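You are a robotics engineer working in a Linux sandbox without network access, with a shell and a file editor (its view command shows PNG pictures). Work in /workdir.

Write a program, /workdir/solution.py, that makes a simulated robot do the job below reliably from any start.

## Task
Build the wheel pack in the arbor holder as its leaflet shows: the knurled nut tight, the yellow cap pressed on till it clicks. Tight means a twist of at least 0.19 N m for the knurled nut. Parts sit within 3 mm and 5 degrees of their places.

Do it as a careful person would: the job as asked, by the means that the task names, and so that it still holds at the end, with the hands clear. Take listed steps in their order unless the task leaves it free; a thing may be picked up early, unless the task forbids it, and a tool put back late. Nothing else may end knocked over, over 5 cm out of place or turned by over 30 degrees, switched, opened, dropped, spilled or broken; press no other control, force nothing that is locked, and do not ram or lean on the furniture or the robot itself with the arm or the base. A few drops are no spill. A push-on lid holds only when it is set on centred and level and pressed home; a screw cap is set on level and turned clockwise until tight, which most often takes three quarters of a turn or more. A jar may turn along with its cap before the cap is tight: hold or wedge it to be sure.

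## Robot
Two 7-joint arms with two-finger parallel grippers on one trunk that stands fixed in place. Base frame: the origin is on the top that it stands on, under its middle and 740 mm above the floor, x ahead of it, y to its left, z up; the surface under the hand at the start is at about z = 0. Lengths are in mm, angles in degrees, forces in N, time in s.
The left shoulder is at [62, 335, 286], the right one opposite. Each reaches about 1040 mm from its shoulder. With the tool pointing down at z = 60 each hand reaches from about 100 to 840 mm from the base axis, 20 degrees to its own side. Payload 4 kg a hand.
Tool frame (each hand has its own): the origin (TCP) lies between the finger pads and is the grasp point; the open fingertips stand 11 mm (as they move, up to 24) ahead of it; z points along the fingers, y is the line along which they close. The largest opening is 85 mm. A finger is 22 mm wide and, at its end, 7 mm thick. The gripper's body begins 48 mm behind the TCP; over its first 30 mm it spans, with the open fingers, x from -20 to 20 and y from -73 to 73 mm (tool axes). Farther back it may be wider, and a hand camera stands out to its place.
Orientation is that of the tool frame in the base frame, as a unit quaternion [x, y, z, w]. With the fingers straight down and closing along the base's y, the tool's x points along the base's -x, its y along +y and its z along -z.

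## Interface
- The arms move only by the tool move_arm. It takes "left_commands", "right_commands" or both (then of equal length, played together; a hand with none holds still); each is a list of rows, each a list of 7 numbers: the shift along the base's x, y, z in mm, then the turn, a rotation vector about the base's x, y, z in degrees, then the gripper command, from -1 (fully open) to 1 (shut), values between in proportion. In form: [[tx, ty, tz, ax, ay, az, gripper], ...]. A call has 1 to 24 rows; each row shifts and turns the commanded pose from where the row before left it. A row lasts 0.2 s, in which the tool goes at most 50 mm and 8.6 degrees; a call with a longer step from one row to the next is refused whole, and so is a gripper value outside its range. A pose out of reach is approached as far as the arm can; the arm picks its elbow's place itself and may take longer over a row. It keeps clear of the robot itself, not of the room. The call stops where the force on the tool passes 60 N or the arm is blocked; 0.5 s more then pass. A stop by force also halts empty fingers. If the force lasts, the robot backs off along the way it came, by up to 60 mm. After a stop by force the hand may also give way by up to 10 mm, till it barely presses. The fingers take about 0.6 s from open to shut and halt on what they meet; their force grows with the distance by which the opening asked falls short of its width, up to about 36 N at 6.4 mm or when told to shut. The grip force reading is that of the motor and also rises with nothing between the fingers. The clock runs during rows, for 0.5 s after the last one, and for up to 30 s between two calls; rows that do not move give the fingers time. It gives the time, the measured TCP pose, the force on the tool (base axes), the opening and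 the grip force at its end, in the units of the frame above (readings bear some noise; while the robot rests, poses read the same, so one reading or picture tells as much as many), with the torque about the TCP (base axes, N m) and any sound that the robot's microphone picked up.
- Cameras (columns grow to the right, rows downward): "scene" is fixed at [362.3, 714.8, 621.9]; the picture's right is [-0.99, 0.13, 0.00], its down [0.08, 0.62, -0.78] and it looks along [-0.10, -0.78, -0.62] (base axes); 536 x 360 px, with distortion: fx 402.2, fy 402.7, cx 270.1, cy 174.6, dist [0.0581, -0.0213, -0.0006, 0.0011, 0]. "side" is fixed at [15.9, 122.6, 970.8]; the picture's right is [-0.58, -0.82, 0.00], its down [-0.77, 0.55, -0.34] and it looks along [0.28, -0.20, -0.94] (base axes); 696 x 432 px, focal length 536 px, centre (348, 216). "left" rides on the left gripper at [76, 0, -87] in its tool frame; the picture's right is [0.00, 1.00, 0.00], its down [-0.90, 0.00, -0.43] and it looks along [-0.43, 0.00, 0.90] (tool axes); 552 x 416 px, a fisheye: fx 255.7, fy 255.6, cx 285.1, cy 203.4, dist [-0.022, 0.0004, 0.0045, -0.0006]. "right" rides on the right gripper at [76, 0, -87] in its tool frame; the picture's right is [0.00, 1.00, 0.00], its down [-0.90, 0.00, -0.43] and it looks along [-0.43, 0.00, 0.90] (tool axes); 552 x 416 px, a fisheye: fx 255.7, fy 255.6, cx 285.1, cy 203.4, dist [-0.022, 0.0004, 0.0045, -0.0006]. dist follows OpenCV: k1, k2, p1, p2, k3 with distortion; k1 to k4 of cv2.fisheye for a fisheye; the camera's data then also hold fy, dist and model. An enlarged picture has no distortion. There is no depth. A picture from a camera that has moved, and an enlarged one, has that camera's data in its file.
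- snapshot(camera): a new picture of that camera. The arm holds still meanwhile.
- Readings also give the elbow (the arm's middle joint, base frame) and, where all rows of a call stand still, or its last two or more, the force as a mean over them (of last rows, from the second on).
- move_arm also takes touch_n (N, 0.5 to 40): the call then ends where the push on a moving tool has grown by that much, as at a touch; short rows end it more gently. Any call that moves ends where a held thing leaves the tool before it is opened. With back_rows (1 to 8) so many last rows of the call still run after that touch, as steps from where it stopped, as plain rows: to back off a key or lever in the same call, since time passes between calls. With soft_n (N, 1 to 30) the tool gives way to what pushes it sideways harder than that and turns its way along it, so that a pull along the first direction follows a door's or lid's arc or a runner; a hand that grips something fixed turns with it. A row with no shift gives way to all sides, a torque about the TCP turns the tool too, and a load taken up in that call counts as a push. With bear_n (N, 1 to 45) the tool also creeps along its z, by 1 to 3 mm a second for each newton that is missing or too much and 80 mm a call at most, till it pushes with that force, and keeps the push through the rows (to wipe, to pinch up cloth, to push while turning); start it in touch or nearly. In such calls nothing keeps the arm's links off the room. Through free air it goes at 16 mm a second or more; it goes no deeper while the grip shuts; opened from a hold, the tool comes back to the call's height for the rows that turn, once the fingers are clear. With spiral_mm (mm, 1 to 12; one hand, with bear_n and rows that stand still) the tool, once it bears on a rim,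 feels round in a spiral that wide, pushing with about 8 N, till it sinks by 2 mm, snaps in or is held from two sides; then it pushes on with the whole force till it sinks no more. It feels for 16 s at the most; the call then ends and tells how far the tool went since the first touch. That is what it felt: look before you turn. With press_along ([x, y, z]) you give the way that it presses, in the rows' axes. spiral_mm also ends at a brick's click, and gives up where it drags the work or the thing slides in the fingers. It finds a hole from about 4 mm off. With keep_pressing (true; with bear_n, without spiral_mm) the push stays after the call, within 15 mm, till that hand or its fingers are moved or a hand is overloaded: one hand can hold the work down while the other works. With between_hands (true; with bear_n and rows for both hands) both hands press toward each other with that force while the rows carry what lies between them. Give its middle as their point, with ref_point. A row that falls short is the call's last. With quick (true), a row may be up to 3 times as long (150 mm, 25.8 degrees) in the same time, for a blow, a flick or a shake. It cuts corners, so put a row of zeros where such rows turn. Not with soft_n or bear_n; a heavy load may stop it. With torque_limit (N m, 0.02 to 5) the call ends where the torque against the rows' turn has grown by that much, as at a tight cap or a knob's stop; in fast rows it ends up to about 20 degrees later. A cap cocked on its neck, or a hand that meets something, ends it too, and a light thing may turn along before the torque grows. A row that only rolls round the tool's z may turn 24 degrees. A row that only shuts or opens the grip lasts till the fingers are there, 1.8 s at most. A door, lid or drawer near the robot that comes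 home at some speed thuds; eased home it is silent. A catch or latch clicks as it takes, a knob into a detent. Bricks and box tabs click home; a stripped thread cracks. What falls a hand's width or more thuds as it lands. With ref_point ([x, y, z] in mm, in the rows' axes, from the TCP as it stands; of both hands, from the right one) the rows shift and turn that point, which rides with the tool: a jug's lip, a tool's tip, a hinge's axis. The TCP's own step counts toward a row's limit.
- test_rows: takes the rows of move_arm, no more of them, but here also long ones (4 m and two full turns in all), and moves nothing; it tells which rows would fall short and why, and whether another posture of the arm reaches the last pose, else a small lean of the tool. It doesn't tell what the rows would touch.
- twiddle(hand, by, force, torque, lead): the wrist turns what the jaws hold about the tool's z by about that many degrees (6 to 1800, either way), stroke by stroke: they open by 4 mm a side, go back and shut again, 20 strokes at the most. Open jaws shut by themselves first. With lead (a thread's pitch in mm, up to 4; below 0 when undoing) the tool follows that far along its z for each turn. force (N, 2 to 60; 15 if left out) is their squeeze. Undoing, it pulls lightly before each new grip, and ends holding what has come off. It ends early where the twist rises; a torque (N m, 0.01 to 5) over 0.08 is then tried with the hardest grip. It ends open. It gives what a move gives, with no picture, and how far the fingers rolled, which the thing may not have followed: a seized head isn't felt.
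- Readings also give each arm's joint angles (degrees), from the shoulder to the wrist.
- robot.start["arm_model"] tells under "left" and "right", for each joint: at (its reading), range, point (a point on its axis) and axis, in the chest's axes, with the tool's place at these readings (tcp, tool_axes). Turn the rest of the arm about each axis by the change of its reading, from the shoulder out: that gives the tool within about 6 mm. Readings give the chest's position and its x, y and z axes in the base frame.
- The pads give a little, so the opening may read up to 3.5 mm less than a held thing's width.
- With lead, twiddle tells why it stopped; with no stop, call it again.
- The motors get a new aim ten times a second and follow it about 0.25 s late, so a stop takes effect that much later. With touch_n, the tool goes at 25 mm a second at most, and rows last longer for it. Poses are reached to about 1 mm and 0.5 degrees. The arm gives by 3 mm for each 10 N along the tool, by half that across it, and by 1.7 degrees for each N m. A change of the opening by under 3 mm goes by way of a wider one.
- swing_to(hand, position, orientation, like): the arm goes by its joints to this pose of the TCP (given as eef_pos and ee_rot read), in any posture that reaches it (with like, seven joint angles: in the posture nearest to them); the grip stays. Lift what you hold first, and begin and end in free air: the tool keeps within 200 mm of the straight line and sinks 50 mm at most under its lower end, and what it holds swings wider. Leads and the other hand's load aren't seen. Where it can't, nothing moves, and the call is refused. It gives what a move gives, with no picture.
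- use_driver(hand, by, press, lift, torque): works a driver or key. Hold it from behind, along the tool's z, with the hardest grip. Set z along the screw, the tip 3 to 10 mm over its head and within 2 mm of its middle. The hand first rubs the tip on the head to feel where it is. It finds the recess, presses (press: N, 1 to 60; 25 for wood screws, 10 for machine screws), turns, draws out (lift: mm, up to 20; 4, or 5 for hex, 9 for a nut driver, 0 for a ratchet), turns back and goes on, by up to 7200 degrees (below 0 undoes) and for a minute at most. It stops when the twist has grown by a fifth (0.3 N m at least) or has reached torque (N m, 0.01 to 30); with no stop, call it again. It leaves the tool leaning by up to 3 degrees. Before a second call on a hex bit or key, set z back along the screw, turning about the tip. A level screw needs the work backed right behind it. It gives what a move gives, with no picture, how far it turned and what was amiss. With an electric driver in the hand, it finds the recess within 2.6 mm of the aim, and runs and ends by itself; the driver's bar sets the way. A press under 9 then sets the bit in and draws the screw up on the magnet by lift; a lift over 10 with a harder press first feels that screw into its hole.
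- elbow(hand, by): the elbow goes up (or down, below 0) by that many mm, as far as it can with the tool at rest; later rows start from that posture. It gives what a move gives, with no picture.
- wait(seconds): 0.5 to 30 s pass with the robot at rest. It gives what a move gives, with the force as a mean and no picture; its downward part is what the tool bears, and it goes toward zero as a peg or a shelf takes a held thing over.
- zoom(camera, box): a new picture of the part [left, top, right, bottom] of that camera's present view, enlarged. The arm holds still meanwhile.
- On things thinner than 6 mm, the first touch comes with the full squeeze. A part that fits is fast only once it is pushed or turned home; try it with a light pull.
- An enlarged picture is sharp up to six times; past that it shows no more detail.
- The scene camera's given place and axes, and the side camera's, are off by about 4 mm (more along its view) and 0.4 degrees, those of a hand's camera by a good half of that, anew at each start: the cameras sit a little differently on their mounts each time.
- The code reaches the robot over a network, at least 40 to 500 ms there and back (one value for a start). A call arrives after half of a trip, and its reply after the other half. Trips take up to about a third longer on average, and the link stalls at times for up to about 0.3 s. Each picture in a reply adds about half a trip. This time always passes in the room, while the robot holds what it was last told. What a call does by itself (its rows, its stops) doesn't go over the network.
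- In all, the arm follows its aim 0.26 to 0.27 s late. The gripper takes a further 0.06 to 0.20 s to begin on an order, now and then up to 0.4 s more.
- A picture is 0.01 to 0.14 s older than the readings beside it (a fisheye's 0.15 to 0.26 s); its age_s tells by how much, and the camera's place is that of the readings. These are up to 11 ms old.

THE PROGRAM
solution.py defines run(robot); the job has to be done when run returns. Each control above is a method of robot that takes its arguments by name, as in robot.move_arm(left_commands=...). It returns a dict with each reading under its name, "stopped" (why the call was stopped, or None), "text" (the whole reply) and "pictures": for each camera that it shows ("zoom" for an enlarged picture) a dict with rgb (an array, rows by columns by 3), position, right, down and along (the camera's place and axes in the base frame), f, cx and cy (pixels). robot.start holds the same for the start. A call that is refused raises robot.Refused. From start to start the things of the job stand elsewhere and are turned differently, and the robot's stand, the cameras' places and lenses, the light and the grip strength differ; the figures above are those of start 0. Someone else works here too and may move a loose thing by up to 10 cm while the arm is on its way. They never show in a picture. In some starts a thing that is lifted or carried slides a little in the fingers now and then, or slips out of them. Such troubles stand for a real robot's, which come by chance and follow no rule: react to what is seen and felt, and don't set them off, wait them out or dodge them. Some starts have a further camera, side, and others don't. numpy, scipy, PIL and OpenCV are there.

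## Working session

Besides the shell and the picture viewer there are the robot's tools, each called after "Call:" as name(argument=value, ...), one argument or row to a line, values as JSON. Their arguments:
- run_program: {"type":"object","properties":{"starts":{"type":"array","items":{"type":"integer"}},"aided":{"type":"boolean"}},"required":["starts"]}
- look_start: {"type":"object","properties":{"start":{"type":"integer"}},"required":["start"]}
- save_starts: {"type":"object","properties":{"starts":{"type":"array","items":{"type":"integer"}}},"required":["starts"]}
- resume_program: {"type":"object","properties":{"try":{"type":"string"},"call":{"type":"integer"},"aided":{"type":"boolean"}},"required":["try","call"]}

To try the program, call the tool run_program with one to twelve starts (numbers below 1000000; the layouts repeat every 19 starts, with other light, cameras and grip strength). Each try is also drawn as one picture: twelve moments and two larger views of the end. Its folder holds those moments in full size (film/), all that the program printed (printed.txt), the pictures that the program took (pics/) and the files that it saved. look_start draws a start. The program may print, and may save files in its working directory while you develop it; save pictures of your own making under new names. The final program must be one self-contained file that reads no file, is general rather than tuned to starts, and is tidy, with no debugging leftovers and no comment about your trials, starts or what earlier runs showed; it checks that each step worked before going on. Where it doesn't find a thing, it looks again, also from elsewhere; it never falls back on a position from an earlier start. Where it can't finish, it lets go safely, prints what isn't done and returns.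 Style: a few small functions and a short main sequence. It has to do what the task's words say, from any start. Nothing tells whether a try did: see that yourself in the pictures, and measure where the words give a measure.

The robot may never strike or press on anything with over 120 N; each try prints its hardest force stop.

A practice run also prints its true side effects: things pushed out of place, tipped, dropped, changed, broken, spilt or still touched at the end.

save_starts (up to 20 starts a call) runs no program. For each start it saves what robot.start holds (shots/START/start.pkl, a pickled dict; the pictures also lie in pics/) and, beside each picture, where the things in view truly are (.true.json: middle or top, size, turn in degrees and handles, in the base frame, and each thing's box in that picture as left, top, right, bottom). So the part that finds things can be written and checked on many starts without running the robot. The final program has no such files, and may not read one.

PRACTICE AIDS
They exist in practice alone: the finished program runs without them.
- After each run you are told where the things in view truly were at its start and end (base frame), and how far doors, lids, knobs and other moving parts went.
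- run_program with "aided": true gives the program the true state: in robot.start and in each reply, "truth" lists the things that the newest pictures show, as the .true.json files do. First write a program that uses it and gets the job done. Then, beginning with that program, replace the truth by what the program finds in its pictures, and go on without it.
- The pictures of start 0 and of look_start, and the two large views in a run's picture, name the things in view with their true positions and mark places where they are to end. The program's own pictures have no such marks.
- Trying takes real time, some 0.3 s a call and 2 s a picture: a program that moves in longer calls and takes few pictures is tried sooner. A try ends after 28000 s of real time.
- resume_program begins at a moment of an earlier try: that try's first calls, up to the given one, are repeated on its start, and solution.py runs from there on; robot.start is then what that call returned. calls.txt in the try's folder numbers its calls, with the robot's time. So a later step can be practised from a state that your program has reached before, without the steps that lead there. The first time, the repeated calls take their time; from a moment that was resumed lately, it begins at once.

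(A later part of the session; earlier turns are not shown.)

```bash
cd /workdir && cat src/10_head* src/20_shapes* src/30_vision*
```

```text
"""Builds the wheel pack: arbor into its holder, spacers and wheels onto it, nut tight, cap pressed on.

Lengths are in mm and angles in degrees. A pose is a pair (point, 3 x 3 matrix of axes) in the base frame.
"""
from contextlib import suppress
from copy import copy
from dataclasses import dataclass, field, replace
from functools import cached_property, lru_cache
from itertools import product

import cv2
import numpy as np
from scipy import ndimage
from scipy.optimize import least_squares
from scipy.sparse.csgraph import dijkstra
from scipy.spatial.transform import Rotation

X, Y, Z = np.eye(3)


class Failed(Exception):
    """A step did not work."""


# ---------------------------------------------------------------- geometry

def unit(v):
    return np.asarray(v, float) / np.linalg.norm(v, axis=-1, keepdims=True)


def turn(axis, degrees):
    return cv2.Rodrigues(np.radians(degrees) * np.asarray(axis, float))[0]


def turn_vector(matrix):
    return Rotation.from_matrix(matrix).as_rotvec(degrees=True)


def angle(a, b):
    return np.degrees(np.arccos(np.clip(unit(a) @ unit(b), -1, 1)))


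def heading(degrees):
    return np.array([np.cos(np.radians(degrees)), np.sin(np.radians(degrees)), 0])


def frame(z, x=(1, 0.01, 0.02)):
    """Axes with the given z, and x as near to the given one as can be."""
    z = unit(z)
    x = unit(x - z * (z @ x) + 1e-9 * np.array([1, 2, 0]))
    return np.array([x, [z[1] * x[2] - z[2] * x[1], z[2] * x[0] - z[0] * x[2], z[0] * x[1] - z[1] * x[0]], z]).T


def placed(pose, points):
    return pose[0] + points @ pose[1].T


def compose(outer, inner):
    return placed(outer, inner[0]), outer[1] @ inner[1]


def inverse(pose):
    return -pose[0] @ pose[1], pose[1].T


def shifted(pose, by):
    return pose[0] + by, pose[1]


def lattice(*axes):
    return np.stack(np.meshgrid(*axes, indexing="ij"), -1).astype(float)


# ---------------------------------------------------------------- the parts' shapes

def line_samples(segments, step=2.0):
    """Points along straight edges, with the edges' directions."""
    points, tangents = [], []
    for a, b in np.asarray(segments, float):
        n = max(1, int(np.linalg.norm(b - a) / step))
        points.append(a + np.outer((np.arange(n) + 0.5) / n, b - a))
        tangents.append(np.tile(unit(b - a), (n, 1)))
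    return np.vstack(points), np.vstack(tangents)


def circle_samples(radius, z, step=2.0):
    n = int(2 * np.pi * radius / step)
    out = np.array([heading(a) for a in (np.arange(n) + 0.5) * 360 / n])
    return radius * out + z * Z, np.cross(Z, out)


def joined(samples):
    return tuple(np.vstack(column) for column in zip(*samples))


def outline(corners, z):
    corners = [(x, y, z) for x, y in corners]
    return list(zip(corners, corners[1:] + corners[:1]))


def rectangle(x, y, z):
    return outline([(x, y), (-x, y), (-x, -y), (x, -y)], z)


def unhidden(points, eye, inside):
    """Which of the points the eye sees past the solid that inside() describes."""
    steps = np.arange(1.5, 60, 2.5)[:, None, None]
    return ~inside(points + steps * unit(eye - points)).any(0)


class Turned:
    """A solid of revolution about z, given by the corners (radius, z) of its section.

    Marks are lines on its surface. Smooth corners show only where they form the outline, plain ones never.
    """

    def __init__(self, section, marks=(), smooth=(), plain=()):
        self.section = np.array(section, float)
        self.radius, self.low, self.high = self.section[:, 0].max(), self.section[:, 1].min(), self.section[:, 1].max()
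        self.circles = joined([circle_samples(*c) for c in section + list(marks) if c[0] > 0 and c not in plain and c not in smooth])
        self.smooth = [self.section[[k - 1, k, k + 1]] for k, c in enumerate(section) if c in smooth]
        self.sides = [(a, b) for a, b in zip(section, section[1:] + section[:1])
                      if abs(a[1] - b[1]) > 2 and a[0] > 0 and a not in plain and b not in plain]
        self.solid = np.zeros((int(4 * (self.high - self.low)) + 9, int(4 * self.radius) + 9), np.uint8)
        cv2.fillPoly(self.solid, [np.int32(np.round(4 * (self.section - [0, self.low - 1])))], 1)
        self.solid = cv2.erode(self.solid, np.ones((3, 3)))

    def inside(self, p):
        row = np.clip(4 * (p[..., 2] - self.low + 1) + 0.5, 0, self.solid.shape[0] - 1)
        column = np.minimum(4 * np.hypot(p[..., 0], p[..., 1]) + 0.5, self.solid.shape[1] - 1)
        return self.solid[row.astype(int), column.astype(int)] > 0

    @lru_cache(maxsize=3000)
    def seen_from(self, polar, distance):
        """The creases and outlines that show to an eye in the xz plane."""
        eye = distance * turn(Y, polar)[:, 2]
        samples = [self.circles]
        for corners in self.smooth:
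            points, tangents = circle_samples(*corners[1])
            facing = [((eye - points) * (dz * np.cross(tangents, Z) - dr * Z)).sum(1) for dr, dz in np.diff(corners, axis=0)]
            samples.append((points[facing[0] * facing[1] < 0], tangents[facing[0] * facing[1] < 0]))
        for (r0, z0), (r1, z1) in self.sides:
            cosine = (r0 + (eye[2] - z0) * (r1 - r0) / (z1 - z0)) / max(eye[0], 1e-6)
            if abs(cosine) < 1:
                for sign in (1, -1):
                    out = heading(sign * np.degrees(np.arccos(cosine)))
                    samples.append(line_samples([(r0 * out + z0 * Z, r1 * out + z1 * Z)], 1.5))
        points, tangents = joined(samples)
        shown = unhidden(points, eye, self.inside)
        return points[shown], tangents[shown]

    def edges(self, pose, eye):
        centre, axis = pose[0], pose[1][:, 2]
        axes, distance = frame(axis, eye - centre), np.linalg.norm(eye - centre)
        points, tangents = self.seen_from(2 * round(angle(axis, eye - centre) / 2), 1.1 ** round(np.log(distance) / 0.0953))
        return centre + points @ axes.T, tangents @ axes.T

    def depth(self, axis):
        """How far the lowest point lies under the origin."""
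        return (self.section[:, 0] * np.hypot(axis[0], axis[1]) - self.section[:, 1] * axis[2]).max()

    @cached_property
    def skin(self):
        """Points all over the surface."""
        ends = np.c_[self.section[:, 0], 0 * self.section[:, 0], self.section[:, 1]]
        section = np.vstack([ends, line_samples(list(zip(ends, np.roll(ends, -1, 0))))[0]])
        return np.vstack([circle_samples(r, z, 1.5)[0] for r, _, z in section if r > 1])


class Wire:
    """A solid given by its edges and by a test for the points that it hides."""

    def __init__(self, samples, inside):
        (self.points, self.tangents), self.inside = joined(samples), inside

    def edges(self, pose, eye):
        centre, axes = pose
        shown = unhidden(self.points, (eye - centre) @ axes, self.inside)
        return centre + self.points[shown] @ axes.T, self.tangents[shown] @ axes.T


def ring(radius, height, bore=10.25, hub=None):
    h = height / 2
    upper = [(bore, h - 1), (bore + 1, h), (radius - 0.6, h), (radius, h - 0.6)]
    return Turned(upper + [(r, -z) for r, z in upper[::-1]], marks=[(hub, h), (hub, -h)] if hub else [])


def in_foot(p):
    x, y = np.abs(p[..., 0]), np.abs(p[..., 1])
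    return ((np.maximum(x, y) < 14.6) & (x + y < 25.6) & (np.abs(p[..., 2] + 21) < 14.6)) | ARBOR.inside(p)


def in_holder(p):
    out = np.abs(p[..., :2]).max(-1)
    return (out > 16.9) & (out < BLOCK - 0.4) & (p[..., 2] < SOCKET_TOP - 0.4)


# The arbor's origin is the middle of its flange, the holder's lies on the bench, the others' is their middle.
FLANGE, BALANCE, SHOULDER, TIP = 6.0, 23.0, 115.0, 148.0
PLATE, BLOCK, SOCKET_TOP, BOARD, PEDESTAL = (45, 55), 27.0, 52.0, 12.0, 24.0
SHOULDER_TOP, ARBOR_TOP = SOCKET_TOP + FLANGE + SHOULDER, SOCKET_TOP + FLANGE + TIP
ARBOR = Turned([(0, -36), (14.5, -36), (14.5, -6), (23.5, -6), (24, -5.5), (24, 5.5), (23.5, 6), (9.9, 6), (9.9, 113.8),
                (8.5, 115.2), (5.8, 115.2), (5.8, 146), (4.8, 148), (0, 148)], smooth=[(23.5, -6), (23.5, 6)], plain=[(14.5, -36), (14.5, -6)])
OCTAGON = [(15, 11), (11, 15), (-11, 15), (-15, 11), (-15, -11), (-11, -15), (11, -15), (15, -11)]
FOOT = Wire([line_samples(outline(OCTAGON, -36) + [((x, y, -35), (x, y, -7)) for x, y in OCTAGON])], in_foot)
SCREWS = [np.array([x, y, 0]) for x in (-33, 33) for y in (-43, 43)]
HOLDER = Wire([line_samples(rectangle(r, r, SOCKET_TOP - z)) for r, z in ((BLOCK, 0), (16.85, 0), (15.35, 1.5))]
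              + [(at + p, t) for at in SCREWS for p, t in (circle_samples(5.85, 14.5, 1.5), circle_samples(3.05, 14.9, 1.5))],
              in_holder)
CUP = Turned([(10.25, -13), (10.25, -8), (22.5, -8), (33.3, 6.7), (33.5, 14), (37.5, 14), (37.5, 6.6), (25, -14), (11.25, -14)])
CAP = Turned([(0, 9), (7.2, 9), (9.3, 6.4), (9.5, -8.2), (9, -9), (7.6, -9), (6.2, -8), (6.2, 4), (0, 4)],
             marks=[(9.4, 1.7)], smooth=[(9.3, 6.4), (9.5, -8.2), (7.6, -9)])


@dataclass(eq=False)
class Part:
    name: str
    shape: Turned
    colour: str
    bands: list  # radius, lower and upper end of each cylinder on which the fingers may press, the best first
    seat: float  # the height of its origin in the finished pack
    mouth: float = SHOULDER_TOP  # the height at which its lower end meets what guides it
    loose: float = 0  # how far over its seat it rests till it is screwed or pressed home
    reversible: bool = True
    pose: tuple = None  # None while it is in a hand, or lost
    last: np.ndarray = None  # where it was lost
    fitted: bool = False
    tried: list = field(default_factory=list)  # the plans by which it has been picked
    missed: list = field(default_factory=list)  # the places at which it was not, on a closer look

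    def lose(self, place=None):
        self.pose, self.last = None, place

    def covers(self, point):
        points = np.vstack([self.shape.skin[::9], 0.4 * self.shape.skin[::9]])
        return np.linalg.norm((placed(self.pose, points) - point)[:, :2], axis=1).min() < 4.5


def kit():
    """The parts in the leaflet's order."""
    def plain(name, colour, radius, height, floor, hub=None):
        return Part(name, ring(radius, height, hub=hub), colour, [(radius, -height / 2, height / 2)], floor + height / 2)

    return [Part("arbor", ARBOR, "black", [(9.9, FLANGE, SHOULDER), (24, -FLANGE, FLANGE)], 58, SOCKET_TOP, reversible=False),
            plain("blue spacer", "blue", 16, 15, 64),
            plain("wide wheel", "orange", 30, 12, 79, hub=22.5),
            plain("black spacer", "black", 16, 24, 91),
            plain("narrow wheel", "green", 25, 8, 115, hub=17.5),
            plain("red spacer", "red", 16, 18, 123),
            Part("cup wheel", CUP, "grey", [(37.5, 6, 14)], 155, reversible=False),
            plain("brass bush", "brass", 16, 28, 147),
            Part("knurled nut", ring(17, 16, bore=6.1), "grey", [(17, -8, 8)], 184, ARBOR_TOP, loose=10),
            Part("yellow cap", CAP, "yellow", [(9.5, -8.5, 6)], 204, ARBOR_TOP, loose=1, reversible=False)]


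# ---------------------------------------------------------------- pictures

BINS, CELL = 12, 2
CELLS = lattice(np.arange(-80, 760, CELL), np.arange(-700, 760, CELL), [0])[:, :, 0]
COLOURS = {  # ranges of hue (degrees), saturation and brightness (the bench has 1)
    "red": ((-20, 9), (0.45, 1), (0.25, 9)),
    "orange": ((9, 24), (0.5, 1), (0.5, 9)),
    "brass": ((36, 56), (0.42, 1), (0.35, 9)),
    "yellow": ((40, 62), (0.62, 1), (0.6, 9)),
    "green": ((110, 165), (0.3, 1), (0.25, 9)),
    "blue": ((208, 240), (0.5, 1), (0.3, 9)),
    "teal": ((180, 212), (0.18, 0.62), (0.25, 1.3)),
    "wood": ((20, 38), (0.2, 0.62), (0.45, 2)),
    "beige": ((35, 56), (0.065, 0.22), (0.6, 1.6)),
    "black": ((-60, 300), (0, 0.35), (0, 0.62)),
    "grey": ((-60, 300), (0, 0.17), (0.6, 9)),
}


def camera_of(picture):
    axes = np.stack([picture[k] for k in ("right", "down", "along")], 1)
    return np.array(picture["position"]), Rotation.from_matrix(axes).as_matrix()


def mounted(camera, error):
    position, axes = camera
    return position + axes @ error[:3], axes @ turn(error[3:], 1)


class View:
    """An enlarged (so undistorted) picture with its camera."""

    def __init__(self, picture, arm):
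        self.arm, self.told = arm, camera_of(picture)
        self.f, self.middle = picture["f"], np.array([picture["cx"], picture["cy"]]) - 0.5
        self.rgb = picture["rgb"].astype(np.float32) / np.float32(arm.white)
        self.size = np.array(self.rgb.shape[1::-1])

    @property
    def given(self):
        """The camera's pose as the arm's readings have it."""
        return shifted(self.told, -self.arm.offset)

    @property
    def camera(self):
        """The camera's pose, corrected by the shift and turn in which its mount is off."""
        return mounted(self.given, self.arm.mount)

    def project(self, points, camera=None):
        eye, axes = camera or self.camera
        local = (points - eye) @ axes
        return self.f * local[..., :2] / np.maximum(local[..., 2:], 1) + self.middle

    def within(self, pixels, margin=2):
        return ((pixels > margin) & (pixels < self.size - 1 - margin)).all(-1)

    def scale(self, point):
        """Pixels for each mm at that point."""
        eye, axes = self.camera
        return self.f / max((point - eye) @ axes[:, 2], 1)

    def sample(self, image, points):
        """The image's values at a lattice of points, and which of them are in view."""
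        pixels = self.project(points).astype(np.float32)
        return cv2.remap(image.astype(np.float32), pixels, None, cv2.INTER_LINEAR), self.within(pixels)

    @cached_property
    def hsv(self):
        hsv = cv2.cvtColor(cv2.GaussianBlur(self.rgb, (0, 0), 0.8), cv2.COLOR_RGB2HSV)
        hsv[..., 0] = (hsv[..., 0] + 60) % 360 - 60
        bench = (hsv[..., 1] < 0.15) & (hsv[..., 2] > 70) & (hsv[..., 2] < 175)
        hsv[..., 2] /= np.median(hsv[..., 2][bench]) if bench.mean() > 0.05 else 115
        return hsv

    def mask(self, colour):
        low, high = np.array(COLOURS[colour], np.float32).T
        return ((self.hsv >= low) & (self.hsv <= high)).all(-1)

    @cached_property
    def contrast(self):
        """Where grey is much lighter or darker than its surroundings."""
        light = np.uint8(np.clip(50 * np.log(self.hsv[..., 2] + 0.05) + 160, 0, 255))
        return (cv2.absdiff(light, cv2.medianBlur(light, 161)) > 11) & (self.hsv[..., 1] < 0.25)

    @cached_property
    def edges(self):
        """Edge points; and for each direction and pixel the nearest such point and its distance."""
        image = cv2.GaussianBlur(np.log(self.rgb + 40), (0, 0), 0.9 if self.f < 700 else 1.3)
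        gx, gy = cv2.Sobel(image, -1, 1, 0), cv2.Sobel(image, -1, 0, 1)
        xx, yy, xy = (gx * gx).sum(2), (gy * gy).sum(2), (gx * gy).sum(2)
        strength, normal = np.sqrt(xx + yy), np.arctan2(2 * xy, xx - yy) / 2
        across = np.dstack([np.cos(normal), np.sin(normal)])
        pixels = np.float32(np.dstack(np.indices(strength.shape)[::-1]))
        ahead, behind = (cv2.remap(strength, pixels + s * across, None, cv2.INTER_LINEAR) for s in (1, -1))
        least = np.maximum(4 * np.median(strength), 0.14 * cv2.dilate(strength, np.ones((21, 21))))
        ridge = strength > np.maximum(np.maximum(ahead, behind), least)
        pixels += across * ((ahead - behind) / (4 * strength - 2 * ahead - 2 * behind + 1e-6) * ridge)[..., None]
        points, nearest, distance, first = [], [], [], 0
        for k in range(BINS):
            chosen = ridge & (np.cos(2 * (normal - k * np.pi / BINS)) > np.cos(2 * np.pi / BINS))
            chosen[0, 0] = True
            d, label = cv2.distanceTransformWithLabels(np.uint8(~chosen), cv2.DIST_L2, 5, labelType=cv2.DIST_LABEL_PIXEL)
            points.append(pixels[chosen])
            nearest.append(np.uint16(np.minimum(label - 1 + first, 65535)))
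            distance.append(np.uint8(np.minimum(4 * d, 255)))
            first += chosen.sum()
        return np.vstack(points), np.array(nearest), np.array(distance)

    def outline(self, shape, pose, camera=None):
        """The shape's visible edge points, their pixels, their normals in the picture and their direction bins."""
        camera = camera or self.camera
        points, tangents = shape.edges(pose, camera[0])
        pixels = self.project(points, camera)
        along = unit(self.project(points + 0.1 * tangents, camera) - pixels + 1e-9)
        normals = along[:, ::-1] * [-1, 1]
        return points, pixels, normals, np.round(np.arctan2(normals[:, 1], normals[:, 0]) * BINS / np.pi).astype(int) % BINS


def match(view, shape, pose, reach):
    """Pairs the shape's edge points with the picture's: points, directions of the gaps, gaps (mm) and weights."""
    eye, axes = view.camera
    points, pixels, normals, bins = view.outline(shape, pose)
    seen = view.within(pixels)
    points, pixels, normals, bins = points[seen], pixels[seen], normals[seen], bins[seen]
    found, nearest, _ = view.edges
    column, row = np.round(pixels).astype(int).T
    offset = found[nearest[bins, row, column]] - pixels
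    plane = np.c_[normals, -((pixels - view.middle) * normals).sum(1) / view.f] @ axes.T
    scale = view.f / ((points - eye) @ axes[:, 2]) * np.linalg.norm(plane, axis=1)
    gap = (offset * normals).sum(1) / scale
    away = np.hypot(gap, np.maximum(np.linalg.norm(offset, axis=1) - 1, 0) / scale / 2)
    weight = np.maximum(1 - (away / np.maximum(reach, 1.8 / scale)) ** 2, 0) ** 2
    return points, unit(plane), gap, weight


def support(views, shape, pose, reach=0.7):
    """The share of the shape's edges that the views bear out, low unless they do so in both directions."""
    found, wanted = 0, 10
    for view in views:
        _, push, _, weight = match(view, shape, pose, reach)
        normals = push @ view.camera[1][:, :2]
        found += np.sqrt(abs(np.linalg.det(normals.T @ (normals * weight[:, None]))))
        wanted += np.sqrt(abs(np.linalg.det(normals.T @ normals)))
    return found / wanted


def refine(views, shape, pose, reaches=(4, 3, 2, 2, 1.5, 1, 1, 0.7, 0.7), freedom=np.eye(6)):
    """Fits the pose to the edges by the motions that freedom's rows allow. Gives it with the share of edges borne out."""
    centre, axes = pose
    for reach in reaches:
        points, push, gap, weight = (np.concatenate(c) for c in zip(*(match(v, shape, (centre, axes), reach) for v in views)))
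        rows = np.hstack([push, np.cross(points - centre, push) / 20]) @ freedom.T
        step = np.linalg.solve(rows.T @ (rows * weight[:, None]) + 0.2 * np.eye(len(freedom)), rows.T @ (weight * gap)) @ freedom
        centre, axes = centre + step[:3], turn(step[3:] / 20, np.degrees(1)) @ axes
    return (centre, axes), support(views, shape, (centre, axes), reaches[-1])


def search(views, shape, poses, shifts, blur=2.0, keep=4):
    """Tries each pose at each shift and gives the few whose edges lie nearest to the pictures'."""
    total, count = np.zeros((len(poses), len(shifts))), np.full((len(poses), 1), 10.0)
    for view in views:
        camera, distance = view.camera, view.edges[2]
        middle = np.mean([pose[0] for pose in poses], 0)
        moves = np.round(view.project(middle + shifts) - view.project(middle)).astype(int) @ [1, view.size[0]]
        worth = np.exp(-0.5 * (np.arange(256, dtype=np.float32) / (4 * blur * view.scale(middle))) ** 2)
        for k, pose in enumerate(poses):
            _, pixels, _, bins = view.outline(shape, pose, camera)
            used = np.linspace(0, len(pixels) - 1, 60).astype(int)
            used = used[view.within(pixels[used])]
            index = bins[used] * distance[0].size + np.round(pixels[used]).astype(int) @ [1, view.size[0]]
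            total[k] += worth[distance.take(index[:, None] + moves, mode="clip")].sum(0)
            count[k] += len(used)
    score = total / count
    return [(poses[k][0] + shifts[score[k].argmax()], poses[k][1]) for k in np.argsort(-score.max(1))[:keep]]


def best_fit(views, shape, poses, **options):
    return max((refine(views, shape, pose, **options) for pose in poses), key=lambda fit: fit[1])


def polished(views, shape, poses, freedom=np.eye(6), **options):
    """The best fit from these poses, then nudged every way and fitted again for as long as that improves it."""
    best = best_fit(views, shape, poses, freedom=freedom, **options)
    while True:
        (centre, axes), lever = best[0], max(shape.radius, shape.high)
        poses = [(centre + step[:3], turn(step[3:] / lever, np.degrees(1)) @ axes) for step in np.vstack([freedom, -freedom]) * 1.8]
        better = best_fit(views, shape, poses, freedom=freedom, reaches=(1.5, 1, 1, 0.7, 0.7))
        if better[1] < best[1] + 0.005:
            return best
        best = better


def mosaic(views, images, points):
    """The mean of the views' images at a lattice of points."""
    total, seen = 0, 0
    for view, image in zip(views, images):
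        values, within = view.sample(image, points)
        total, seen = total + values * within, seen + within
    return total / np.maximum(seen, 1)


def peaks(views, masks, height, radius, most, allowed=True):
    """The places at that height where the views agree best that their masks are set."""
    points = CELLS + height * Z
    share = ndimage.gaussian_filter(mosaic(views, masks, points) * allowed, 0.6 * radius / CELL)
    top = (share == ndimage.maximum_filter(share, 7)) & (share > 0.03)
    return points[top][np.argsort(-share[top])[:most]]


def showing(views, point, most=4):
    """The views that show the point best."""
    views = [view for view in views if view.within(view.project(point), 12)]
    return sorted(views, key=lambda view: -view.scale(point) * (view.camera[0] - point)[2] / np.linalg.norm(view.camera[0] - point))[:most]
```

```bash
cd /workdir && cat src/40_finding* src/45_bench* 
```

```text
# ---------------------------------------------------------------- finding things

UPRIGHT = np.eye(6)[[0, 1, 2, 5]]


def around(reach, step, heights=(0,)):
    span = np.arange(-reach, reach + 0.01, step)
    return lattice(span, span, heights).reshape(-1, 3)


def find_holder(views):
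    fits = [((0 * Z, np.eye(3)), 0)]
    for seed in peaks(views, [view.mask("teal") for view in views], BOARD, 75, 3):
        poses = [(seed * [1, 1, 0], turn(Z, yaw)) for yaw in range(-90, 90, 3)]
        fits += [best_fit([view], HOLDER, search([view], HOLDER, poses, around(39, 1.5), blur=1), reaches=(2, 1.5, 1, 1),
                          freedom=UPRIGHT) for view in showing(views, seed)]
    (centre, axes), score = max(fits, key=lambda fit: fit[1])
    return (centre * [1, 1, 0], axes), score


def calibrate(views, rough):
    """From one camera's views of the holder from several sides: the holder's pose, and how the camera's mount is off."""
    marks = lattice((-30, 30), (-30, 30), (BOARD, SOCKET_TOP)).reshape(-1, 3)
    poses = [(rough[0] + z * Z, rough[1] @ turn(Z, yaw)) for z in range(-9, 10, 3) for yaw in (-1.5, 0, 1.5)]
    fits = [best_fit([view], HOLDER, search([view], HOLDER, poses, around(15, 0.6), blur=0.5),
                     reaches=(1, 1, 0.7, 0.7, 0.5, 0.5), freedom=UPRIGHT) for view in views]
    seen = [(view, view.project(placed(pose, marks))) for view, (pose, score) in zip(views, fits) if score > 0.35]
    if len(seen) < 3:
        return None

    def holder(x):
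        return rough[0] + [x[0], x[1], 0], rough[1] @ turn(Z, x[2])

    def errors(x):
        gaps = [view.project(placed(holder(x), marks), mounted(view.given, x[3:])) - pixels for view, pixels in seen]
        return np.r_[np.ravel(gaps), x[3:] / [2, 2, 3, 0.25, 0.25, 0.25]]

    x = least_squares(errors, np.zeros(9), loss="soft_l1").x
    return holder(x), x[3:]


def resting_poses(part, point):
    """The ways in which the part may rest with its middle over the point, and its lowest end level with it."""
    if part.shape is ARBOR:
        tilts, step = (0, 20, 40, 58, 72, 82, 91, 97, 104), 6
    else:
        tilts, step = range(0, 91 if part.reversible else 181, 15), 15
    axes = [turn(Z, yaw) @ turn(Y, tilt) for tilt in tilts
            for yaw in np.linspace(0, 360, 1 + int(360 / step * np.sin(np.radians(tilt))), endpoint=False)]
    return [(point + Z * part.shape.depth(a[:, 2]), a) for a in axes]


def colour_share(views, part, pose):
    """How much of the part's surface at this pose has the part's colour."""
    skin = part.shape.skin[::7]
    points = placed(pose, skin[(np.abs(skin[:, 2]) <= FLANGE) | (part.shape is not ARBOR)])[None]
    values, seen = zip(*(view.sample(view.mask(part.colour), points) for view in views))
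    return (np.array(values) * seen).sum() / (np.sum(seen) + 1)


def rated(views, part, fit):
    """The fit, with its score lowered unless the part's colour shows there too."""
    return fit[0], fit[1] * min(1.0, colour_share(views, part, fit[0]) / 0.4)


def fit_near(views, part, point, floor=0, fit=polished):
    """The pose near the point, resting at about the floor's height, that explains the views best; and its score."""
    poses = resting_poses(part, np.r_[point[:2], floor])
    shifts = around(max(16, 0.8 * part.shape.radius), 2, (0, BOARD, PEDESTAL))
    return rated(views, part, fit(views, part.shape, search(views, part.shape, poses, shifts)))


def find(views, part, others, ground):
    """Looks for the part wherever the ground is low and free of the other parts. Gives its likeliest pose and the score."""
    def plausible(pose, score):
        points = placed(pose, part.shape.skin[::5])
        afloat = (points[:, 2] - ground[cell_of(points)]).min() > 6
        doubted = any(np.linalg.norm(pose[0] - place) < 15 for place in part.missed) or any(other.covers(pose[0]) for other in others)
        return pose, score * 0.6 ** (int(afloat) + int(doubted))

    masks = [view.contrast if part.colour == "grey" else view.mask(part.colour) for view in views]
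    height, dull = PEDESTAL + 10 if part.shape.radius > 24 else 20, part.colour in ("grey", "black")
    fits = []
    for seed in peaks(views, masks, height, min(part.shape.radius, 30), 50 if dull else 8, ground < 40):
        near = showing(views, seed)
        if len(near) > 1 and not any(other.covers(seed) for other in others):
            fits.append((*plausible(*fit_near(near, part, seed, fit=best_fit)), near))
    fits = [plausible(*rated(near, part, polished(near, part.shape, [pose]))) for pose, _, near in sorted(fits, key=lambda fit: -fit[1])[:3]]
    return max(fits, key=lambda fit: fit[1], default=(None, 0))


def foot_pose(views, pose):
    """The arbor's pose, turned about its axis so that its x and y lie along the sides of its square foot."""
    poses = [(pose[0], pose[1] @ turn(Z, yaw)) for yaw in np.arange(0, 90, 1.0)]
    scores = ndimage.gaussian_filter1d([support(views, FOOT, pose, 0.8) for pose in poses], 1, mode="wrap")
    return poses[scores.argmax()]


def between_pads(view, shape, hand, believed):
    """The pose of a held part, which may have slid and turned along the pads; its score; and how far it has gone."""
    pads, sight = hand[1][:, 1], frame(believed[0] - view.camera[0]).T
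    pivot = placed(hand, 12 * Z) if shape is ARBOR else believed[0]
    across = np.c_[sight[:2], np.zeros((2, 3))]
    free = np.vstack([across, np.r_[0, 0, 0, pads]])

    def gone(pose):
        x, y, z = placed(pose, placed(inverse(believed), pivot)) - pivot
        return np.linalg.norm([x, y, max(z, -0.4 * z)]) + 0.3 * angle(pose[1][:, 2], believed[1][:, 2])

    def fitted(pose, freedom=free):
        return refine([view], shape, pose, (2, 1.5, 1, 1, 0.7, 0.5, 0.5), freedom)

    def worth(fit):
        return fit[1] - 0.015 * gone(fit[0])

    turns = [turn(pads, tilt) for tilt in range(-30, 31, 3)]
    poses = [(pivot + by @ (believed[0] - pivot) - drop * Z, by @ believed[1]) for by in turns for drop in (0, 5, 10, 15)]
    slid = max(map(fitted, search([view], shape, poses, around(6, 1) @ sight, blur=0.7, keep=10)), key=worth)[0]
    slid = max((fitted(shifted(slid, depth * unit(slid[0] - view.camera[0]))) for depth in np.arange(-9, 9.1, 1.5)), key=worth)
    still = fitted(believed, free if shape is ARBOR else across)
    pose, score = slid if worth(slid) > worth(still) + 0.06 else still
    return pose, score, gone(pose)


# ---------------------------------------------------------------- what stands in the way

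LEAFLET = 210  # half its width
BOARD_BUMPS = (  # pegs, socket and pedestals of the two boards: x, y, half width, height
    [(-35, 3, 8, 17), (45, 3, 8, 17), (-35, -81, 8, 17), (45, -81, 8, 17), (45, 83, 5, 17), (-35, 83, 22, 26)],
    [(-35, 0, 10, 29), (35, -81, 10, 29), (30, 79, 10, 29), (-45, -83, 5, 17)])


def cell_of(points):
    index = np.clip((points[..., :2] - CELLS[0, 0, :2]) / CELL + 0.5, 0, np.array(CELLS.shape[:2]) - 1).astype(int)
    return index[..., 0], index[..., 1]


def block(pose, x, y, half, height):
    """The heights of an upright block that stands at (x, y) in the pose's frame."""
    return height * (np.abs(((CELLS - pose[0]) @ pose[1])[..., :2] - (x, y)) <= half).all(-1)


def rectangles(views, colour):
    """Poses and half sizes of the boards of that colour."""
    mask = np.uint8(mosaic(views, [view.mask(colour) for view in views], CELLS + BOARD * Z) > 0.5)
    mask = cv2.morphologyEx(cv2.morphologyEx(mask, cv2.MORPH_OPEN, np.ones((5, 5))), cv2.MORPH_CLOSE, np.ones((17, 17)))
    for contour in cv2.findContours(mask, cv2.RETR_EXTERNAL, cv2.CHAIN_APPROX_NONE)[0]:
        if cv2.contourArea(contour) > 9000 / CELL ** 2:
            middle, size, yaw = cv2.minAreaRect(np.float32(CELLS[contour[:, 0, 1], contour[:, 0, 0], :2]))
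            yield (np.r_[middle, 0], turn(Z, yaw + 90 * (size[0] > size[1]))), np.sort(size) / 2 + 1


def board_heights(views, pose):
    """Tells the two wooden boards, and which way round they lie, by their pegs."""
    def shape(bumps):
        tops = [(np.array([x, y, 0]), line_samples(rectangle(r, r, z)) if r > 20 else circle_samples(r, z)) for x, y, r, z in bumps]
        return Wire([(at + p, t) for at, (p, t) in tops], lambda p: p[..., 2] < 0)

    near = showing(views, pose[0], 6)
    choices = [(bumps, (pose[0], pose[1] @ turn(Z, yaw))) for bumps in BOARD_BUMPS for yaw in (0, 180)]
    bumps, pose = max(choices, key=lambda choice: support(near, shape(choice[0]), choice[1], 2.5))
    return np.max([block(pose, 0, 0, (80, 125), BOARD)] + [block(pose, x, y, r + 1, z) for x, y, r, z in bumps], 0)


def kit_heights(views, pose, half):
    """The neighbouring job's board: what stands on it is carved out by where the views see past it."""
    heights = block(pose, 0, 0, half, BOARD)
    board, bench = [view.mask("beige") for view in views], [view.mask("beige") | view.mask("grey") for view in views]
    cells = CELLS[heights > 0][None]
    solid, top = True, BOARD
    for z in range(18, 130, 4):
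        solid = solid & (mosaic(views, board if z < 40 else bench, cells + z * Z)[0] < 0.15)
        top = np.where(solid, z + 4, top)
    heights[heights > 0] = top
    return heights


def best_edge(worth, yaw):
    sums = ndimage.uniform_filter1d(worth[cell_of(CELLS @ turn(Z, yaw).T)], 2 * LEAFLET // CELL, 1, mode="constant")
    return sums.max(), yaw, sums.argmax()


def leaflet_heights(views, holder):
    """The leaflets lean back from their lower edges, which show as long steps from the grey bench to white paper."""
    light = mosaic(views, [view.hsv[..., 2] * (view.hsv[..., 1] < 0.15) for view in views], CELLS + 2 * Z)
    seen = mosaic(views, [np.ones(view.size[::-1]) for view in views], CELLS) > 0.5
    paper, bench = (np.roll(ndimage.uniform_filter(light, 3), shift, 0) for shift in (-3, 4))
    sheet = np.roll(ndimage.uniform_filter(np.float32(light > 1.2), (21, 3)), -12, 0) > 0.55
    step = sheet & (paper > 1.2) & (paper > 1.3 * bench) & (bench > 0.4) & (CELLS[..., 0] > holder[0][0] + 90)
    worth = np.where(step, 1.0, -0.5) * ndimage.binary_erosion(seen, iterations=10)
    heights = np.zeros(light.shape)
    while True:
        score, yaw, index = max(best_edge(worth, yaw) for yaw in np.arange(-15, 15.1, 0.5))
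        if score < 0.1:
            return heights
        local = CELLS @ turn(Z, yaw) - CELLS.reshape(-1, 3)[index]
        beside = np.abs(local[..., 1]) < LEAFLET + 3
        heights = np.maximum(heights, beside * np.clip(1.45 * (local[..., 0] + 4), 0, 270))
        worth[beside] = -0.5


def stray_heights(views, explained):
    """What else shows in brass or blue: fittings, with the bar that carries them, and hoses that lie about."""
    stray = mosaic(views, [view.mask("brass") | view.mask("blue") for view in views], CELLS + 35 * Z) > 0.5
    stray = ndimage.binary_opening(stray & ~ndimage.binary_dilation(explained, iterations=15))
    return 60 * ndimage.binary_dilation(stray, np.ones((3, 3)), iterations=12)


def fixed_heights(holder):
    """The holder, the robot's trunk and the arms' feet."""
    base = (0 * Z, np.eye(3))
    return np.max([block(holder, 0, 0, PLATE, BOARD), block(holder, 0, 0, BLOCK + 1, SOCKET_TOP), block(base, 0, 0, 50, 120),
                   block(base, 0, 0, (88, 28), 120), block(base, -60, 0, (85, 30), 2000)]
                  + [block(holder, x, y, 6, 15) for x, y, _ in SCREWS]
                  + [340 * (np.linalg.norm(CELLS - (60, y, 0), axis=-1) < 60) for y in (-330, 330)], 0)


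def part_heights(parts):
    heights = np.zeros(CELLS.shape[:2], np.float32)
    for part in parts:
        points = placed(part.pose, part.shape.skin)
        np.maximum.at(heights, cell_of(points), points[:, 2])
    return heights


def ground_heights(views, holder):
    """The heights of the fixtures, the leaflets and the wooden boards."""
    boards = [board_heights(views, pose) for pose, _ in rectangles(views, "wood")]
    return np.max([fixed_heights(holder), leaflet_heights(views, holder)] + boards, 0)


def bench_heights(views, ground, parts):
    """The heights of all that stands on the bench, but for the parts."""
    under_parts = ndimage.binary_dilation(part_heights(parts) > 0, iterations=3)
    kits = [kit_heights(views, pose, half) for pose, half in rectangles(views, "beige")]
    heights = np.max([ground] + [np.where(under_parts, np.minimum(heights, BOARD), heights) for heights in kits], 0)
    return np.maximum(heights, stray_heights(views, under_parts | (heights > BOARD))).astype(np.float32)
```

```bash
cd /workdir && cat src/50_arm* src/60_plan*
```

```text
# ---------------------------------------------------------------- the arms

UPPER_ARM, FOREARM, HAND = 420.8, 314.3, 309.5
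JOINT_RANGES = np.array([(-175, 175), (-126, 126), (-175, 175), (2, 145), (-175, 175), (-117, 117), (-175, 175)])
JOINT_SIGNS = {"left": np.array([-1, 1, 1, 1, 1, 1, 1]), "right": np.array([1, 1, -1, 1, -1, 1, -1])}
CAMERA, PALM, OPEN = np.array([75.6, 0, -87.3]), -48.0, 85.0


def tool(azimuth, lean=0):
    """The axes of a tool that points down, its camera to that azimuth, and then leans so that the camera rises."""
    return turn(Z, azimuth - 180) @ turn(Y, 180 + lean)


def tip_depth(width):
    """How far the fingertips stand ahead of the TCP at this opening."""
    return np.sqrt(57 ** 2 - (width / 2 - 5.5) ** 2) - 32.4


def hand_boxes(width):
    """The hand at this opening as boxes, each with its ranges of x, |y| and z."""
    inner, tip = width / 2, tip_depth(width)
    return np.array([[(-11, 11), (inner, inner + 7), (tip - 6, tip)],
                     [(-11, 11), (inner, inner + 13), (tip - 40, tip - 6)],
                     [(-20, 20), (inner, inner + 34), (PALM, tip - 39)],
                     [(-21, 21), (inner, 66), (PALM, -34)],
                     [(-22, 22), (0, max(66, inner + 33)), (-100, PALM)],
                     [(-59, 100), (0, 21), (-121, -82)],
                     [(30, 82), (0, 48), (-167, -140)],
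                     [(-40, 40), (0, 40), (-260, -100)]])


@lru_cache(maxsize=100)
def hand_skin(width):
    """Points all over the hand at this opening."""
    points = []
    for k, box in enumerate(hand_boxes(width)):
        step = 4 if k < 2 else 10
        grid = lattice(*(np.linspace(a, b, 2 + int((b - a) / step)) for a, b in box)).reshape(-1, 3)
        points.append(grid[np.isclose(grid[..., None], box).any((1, 2))])
    points = np.vstack(points)
    return np.vstack([points, points * [1, -1, 1]])


def in_hand(points, width, margin):
    """Whether any of the points (tool frame) lies in the hand. The margin does not apply toward the pads."""
    boxes = hand_boxes(width) + [(-margin, margin), (0, margin), (-margin, margin)]
    boxes[:4, 1, 0] += 0.5
    points = np.c_[points[:, 0], np.abs(points[:, 1]), points[:, 2]][:, None]
    return ((points >= boxes[..., 0]) & (points <= boxes[..., 1])).all(-1).any()


@dataclass(eq=False)
class Hold:
    """A part between the fingers: its pose in the tool frame, and its width where they press."""
    part: Part
    pose: tuple
    width: float

    @property
    def release(self):
        """The opening at which the fingers are clear of it."""
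        return min(max(self.width + 8, 32), OPEN)

    def load(self, every=1):
        """Points all over the hand and the part (tool frame)."""
        return np.vstack([hand_skin(self.width)[::every], placed(self.pose, self.part.shape.skin[::5 * every])])


def white_of(picture):
    pixels = picture["rgb"][::4, ::4].reshape(-1, 3).astype(float)
    grey = pixels[(np.ptp(pixels, axis=1) < 0.25 * pixels.max(1)) & (pixels.max(1) > 60)]
    return np.median(grey / grey[:, 1:2], 0)


class Arm:
    """One arm with its hand and camera."""

    def __init__(self, robot, side):
        self.robot, self.side, self.reading = robot, side, robot.start
        self.outward = Y if side == "left" else -Y
        self.shoulder = np.array([60, 0, 285.8]) + 330 * self.outward
        self.lens = robot.start["pictures"][side]
        self.camera = CAMERA, self.pose[1].T @ camera_of(self.lens)[1]
        self.white, self.mount = white_of(self.lens), np.zeros(6)
        self.offset, self.pictures = 0 * Z, 0  # the mean gap between the camera's told place and the readings'
        self.opening = OPEN
        self.holder = None  # the holder's pose as this arm measures it
        self.hold = None
        self.clicked = False

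    def read(self, name):
        return np.array(self.reading[f"{self.side}_{name}"], float)

    @property
    def pose(self):
        return self.read("eef_pos"), Rotation.from_quat(self.read("ee_rot")).as_matrix()

    @property
    def joints(self):
        return self.read("joint angles") * JOINT_SIGNS[self.side]

    def solve(self, pose):
        """The joint angles for this pose with the elbow up, or None."""
        reach = pose[0] - HAND * pose[1][:, 2] - self.shoulder
        d = np.linalg.norm(reach)
        if not 250 < d < 730:
            return None
        q1 = np.degrees(np.arctan2(reach[1], reach[0]))
        q2 = np.degrees(np.arccos(reach[2] / d) - np.arccos((UPPER_ARM ** 2 + d * d - FOREARM ** 2) / (2 * UPPER_ARM * d)))
        q4 = np.degrees(np.arccos((d * d - UPPER_ARM ** 2 - FOREARM ** 2) / (2 * UPPER_ARM * FOREARM)))
        m = (turn(Z, q1) @ turn(Y, q2 + q4)).T @ pose[1]
        wrist = np.degrees([np.arctan2(m[1, 2], m[0, 2]), np.arccos(np.clip(m[2, 2], -1, 1)), np.arctan2(-m[2, 1], m[2, 0])])
        if abs(wrist[0]) > 115:
            wrist = (wrist * [1, -1, 1] + [360, 180, 360]) % 360 - 180
        return np.r_[q1, q2, 0, q4, wrist]

    def chain(self, joints):
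        """The elbow, the wrist and the tool's pose at these joint angles."""
        upper = turn(Z, joints[0]) @ turn(Y, joints[1])
        fore = upper @ turn(Z, joints[2]) @ turn(Y, joints[3])
        hand = fore @ turn(Z, joints[4]) @ turn(Y, joints[5]) @ turn(Z, joints[6] + 180)
        elbow = self.shoulder + UPPER_ARM * upper[:, 2]
        wrist = elbow + FOREARM * fore[:, 2]
        return elbow, wrist, (wrist + HAND * hand[:, 2], hand)

    def call(self, control, **arguments):
        """Calls one of the robot's controls for this hand. Gives why it stopped, if it did."""
        if control not in ("move_arm", "wait"):
            arguments["hand"] = self.side
        try:
            self.reading = getattr(self.robot, control)(**arguments)
        except self.robot.Refused as refusal:
            raise Failed(f"{control} was refused: {refusal}")
        self.clicked |= any(f"heard: {sound}" in self.reading["text"] for sound in ("snap", "click"))
        return self.reading["stopped"]

    def play(self, rows, **options):
        """Plays rows of shifts and turns with the grip as it is."""
        grip = float(np.clip(1 - 2 * self.opening / OPEN, -1, 1))
        return self.call("move_arm", **{f"{self.side}_commands": [[*map(float, row), grip] for row in rows]}, **options)

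    def move(self, pose, step=30.0, **options):
        """Goes straight to the pose. Gives why it stopped, if it did."""
        while True:
            now = self.pose
            way = np.r_[pose[0] - now[0], turn_vector(pose[1] @ now[1].T)]
            count = int(max(np.linalg.norm(way[:3]) / step, np.linalg.norm(way[3:]) / 6)) + 1
            stopped = self.play([way / count] * min(count, 24), **options)
            if stopped or count <= 24 or np.linalg.norm(self.pose[0] - now[0]) < 1:
                return stopped

    def settle(self, pose, **options):
        """Goes to the pose, and corrects what is left over."""
        for _ in range(3):
            stopped = self.move(pose, **options)
            if stopped or (np.linalg.norm(self.pose[0] - pose[0]) < 1.1 and np.linalg.norm(turn_vector(pose[1] @ self.pose[1].T)) < 0.7):
                return stopped

    def grip(self, opening):
        self.opening = min(opening, OPEN)
        self.play([np.zeros(6)] * 3)

    def swing(self, joints, pose):
        """Goes by the joints to the pose. Gives whether the robot found a way."""
        try:
            stopped = self.call("swing_to", position=pose[0].tolist(), orientation=Rotation.from_matrix(pose[1]).as_quat().tolist(),
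                                like=(joints * JOINT_SIGNS[self.side]).tolist())
        except Failed:
            return False
        if stopped:
            raise Failed(f"the {self.side} arm was stopped on its way")
        return True

    def view(self, point, radius):
        """An enlarged picture of what lies within the radius around the point."""
        self.call("wait", seconds=0.5)
        x, y, z = placed(inverse(compose(self.pose, self.camera)), point)
        off = np.hypot(x, y) + 1e-6
        half = min(self.lens["f"] * np.arctan(radius / np.hypot(off, z)), 200)
        middle = self.lens["f"] * np.arctan2(off, z) * np.array([x, y]) / off + (self.lens["cx"], self.lens["cy"])
        middle = np.clip(middle, half + 1, np.array(self.lens["rgb"].shape[1::-1]) - half - 1)
        view = View(self.robot.zoom(camera=self.side, box=np.r_[middle - half, middle + half].tolist())["pictures"]["zoom"], self)
        self.pictures += 1
        self.offset = self.offset + (view.given[0] - placed(self.pose, CAMERA)) / self.pictures
        return view

    def load(self):
        """Points all over the hand and the part in it (tool frame)."""
        return self.hold.load() if self.hold else hand_skin(self.opening)


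# ---------------------------------------------------------------- planning

WALL, BACK, SHELF = -525, 375, (250, 370)  # the work place, from the holder: right wall, back wall, shelf's edge and height
GAPS = ((10, 3, 0), (6, 2.5, 1), (4, 2, 3), (2, 1.5, 7))  # room beside the hand, room under it, and what so little costs
HOVER, OVER_KIT, OVER_ARBOR = 40.0, 150.0, 240.0


def grown(heights, gap):
    return cv2.dilate(heights, cv2.getStructuringElement(cv2.MORPH_ELLIPSE, (2 * (gap // CELL) + 1,) * 2))


class Room:
    """What the arms have to keep clear of: the heights of the things on the bench, the walls and the shelf."""

    def __init__(self, heights, holder):
        self.heights, self.holder = heights, holder
        self.near = [grown(heights, gap) + under for gap, under, _ in GAPS]
        self.far = grown(heights, 20)

    @cached_property
    def free_spots(self):
        """A few places near the holder at which the bench is clear the farthest around."""
        off = CELLS - self.holder[0]
        free = np.minimum(CELL * ndimage.distance_transform_edt(self.heights == 0), 110) - np.linalg.norm(off, axis=-1) / 20
        free[(CELLS[..., 0] < 190) | (off[..., 0] > 110) | (np.abs(off[..., 1]) > 380) | (np.linalg.norm(off, axis=-1) < 110)] = -np.inf
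        best = (free == ndimage.maximum_filter(free, 31)) & (free > 0)
        return CELLS[best][np.argsort(-free[best])[:5]]

    def crowding(self, points):
        """The cost of the little room that there is around these points."""
        cells = cell_of(points)
        return next((cost for heights, (_, _, cost) in zip(self.near, GAPS) if (heights[cells] < points[:, 2]).all()), np.inf)

    def arm_space(self, arm, joints):
        """How far the arm and its hand stay from the two walls, the shelf, the parked arm and the things on the bench."""
        elbow, wrist, pose = arm.chain(joints)
        links = np.vstack([np.linspace(elbow, wrist, 6), np.linspace(wrist, pose[0], 6)[:3]])
        points = np.vstack([links, placed(pose, hand_skin(OPEN)[::13])])
        girth = 52 * (np.arange(len(points)) < len(links))
        x, y, z = (points - self.holder[0]).T
        parked = np.linalg.norm((points - arm.shoulder * [0.5, -1, 0])[:, :2], axis=1) - 95 + 999 * (z < 200)
        over = z - self.far[cell_of(points)] + 999 * (girth == 0)
        return (np.array([y - WALL, BACK - x, np.maximum(SHELF[0] - x, SHELF[1] - z), parked, over]) - girth).min(1)

    def headroom(self, pose, load):
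        points = placed(pose, load)
        return (points[:, 2] - self.far[cell_of(points)]).min()


def joint_margin(joints):
    return np.minimum(joints - JOINT_RANGES[:, 0], JOINT_RANGES[:, 1] - joints).min()


def strain(room, arm, poses):
    """The cost of the arm's postures on a straight way through these poses."""
    joints = [arm.solve(pose) for pose in poses]
    if any(q is None for q in joints) or np.abs(np.diff(joints, axis=0)).max(initial=0) > 45:
        return np.inf
    margin = min(min(joint_margin(q), abs(q[5]) - 5) for q in joints)
    space = min(room.arm_space(arm, q).min() for q in (joints[0], joints[-1])) if margin > 5 else 0
    if space < 12:
        return np.inf
    return 0.1 * max(25 - margin, 0) + 0.05 * max(40 - space, 0) + 0.01 * abs(joints[0][4]) + 0.02 * max(55 - joints[0][3], 0)


def raised(pose, hold=None):
    """The pose, lifted till the hand and what it holds pass over all that stands on the bench."""
    level = OVER_KIT if hold and hold.part.shape is ARBOR else OVER_ARBOR
    lowest = placed(pose, hold.load(7) if hold else hand_skin(40)[::7])[:, 2].min()
    return shifted(pose, Z * max(level - lowest, 0))


def column(low, hold=None):
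    """Poses on the way straight up from this one."""
    return [shifted(low, k * (raised(low, hold)[0] - low[0])) for k in (0, 1 / 3, 2 / 3, 1)]


def stopovers(arm, goal):
    """Postures by which a way may lead: near both its ends, and over the middle of the bench."""
    shifts = [(0, 0, 50), (0, 0, 100), (-90, 0, 0), (-90, 0, 70), (-180, 0, 30), (-40, 120, 30), (-40, -120, 30)]
    near = [arm.solve(shifted(pose, by)) for pose in (arm.pose, goal) for by in shifts]
    hubs = [arm.solve((np.array([x, 0, z]) + y * arm.outward, tool(0))) for x, y, z in product((300, 200), (100, 250), (330, 420))]
    hubs = [np.r_[hub[:6], end[6]] for hub in hubs for end in (arm.joints, arm.solve(goal))]
    return [joints for joints in near + hubs if joints is not None and joint_margin(joints) > 0]


def steps(start, end, size):
    return np.linspace(start, end, 2 + int(np.abs((end - start) / size).max()))[1:]


def route(room, arm, goal, refused):
    """The shortest free way to the pose, as a list of postures. It takes none of the legs that the robot has refused."""
    load = arm.load()[::3]

    def clearance(joints):
        return np.r_[room.arm_space(arm, joints), room.headroom(arm.chain(joints)[2], load)]

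    @lru_cache(maxsize=None)
    def free(a, b):
        return (all(np.abs(postures[[a, b]] - leg).max() > 8 for leg in refused)
                and all((clearance(joints) > needed).all() for joints in steps(postures[a], postures[b], 4)))

    ends = [arm.joints, arm.solve(goal)]
    needed = np.minimum(np.min([clearance(joints) for joints in ends], 0) - 8, 20)
    postures = np.array(ends + [joints for joints in stopovers(arm, goal) if (clearance(joints) > needed).all()])
    lengths = np.linalg.norm((postures[:, None] - postures) * [1, 1, 1, 1, 0.5, 0.5, 0.3], axis=-1) + 25
    while True:
        toward, way = dijkstra(lengths.T, indices=1, return_predecessors=True)[1], [0]
        if toward[0] < 0:
            raise Failed(f"the {arm.side} arm finds no free way")
        while way[-1] != 1:
            way.append(toward[way[-1]])
        blocked = next((leg for leg in zip(way, way[1:]) if not free(*leg)), None)
        if blocked is None:
            return postures[way]
        lengths[blocked] = np.inf


def travel(room, arm, goal):
    """Swings the arm through free air to the pose."""
    if arm.solve(goal) is None:
        raise Failed(f"the {arm.side} arm does not reach that far")
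    refused = []
    while len(refused) < 6:
        way = route(room, arm, goal, refused)
        legs = [(joints, end) for start, end in zip(way, way[1:]) for joints in steps(start, end, np.array([65] * 6 + [170]))]
        for k, (joints, end) in enumerate(legs, 1):
            if not arm.swing(joints, goal if k == len(legs) else arm.chain(joints)[2]):
                refused.append([arm.joints, end])
                break
        else:
            return
    raise Failed(f"the {arm.side} arm finds no way that it can go")
```

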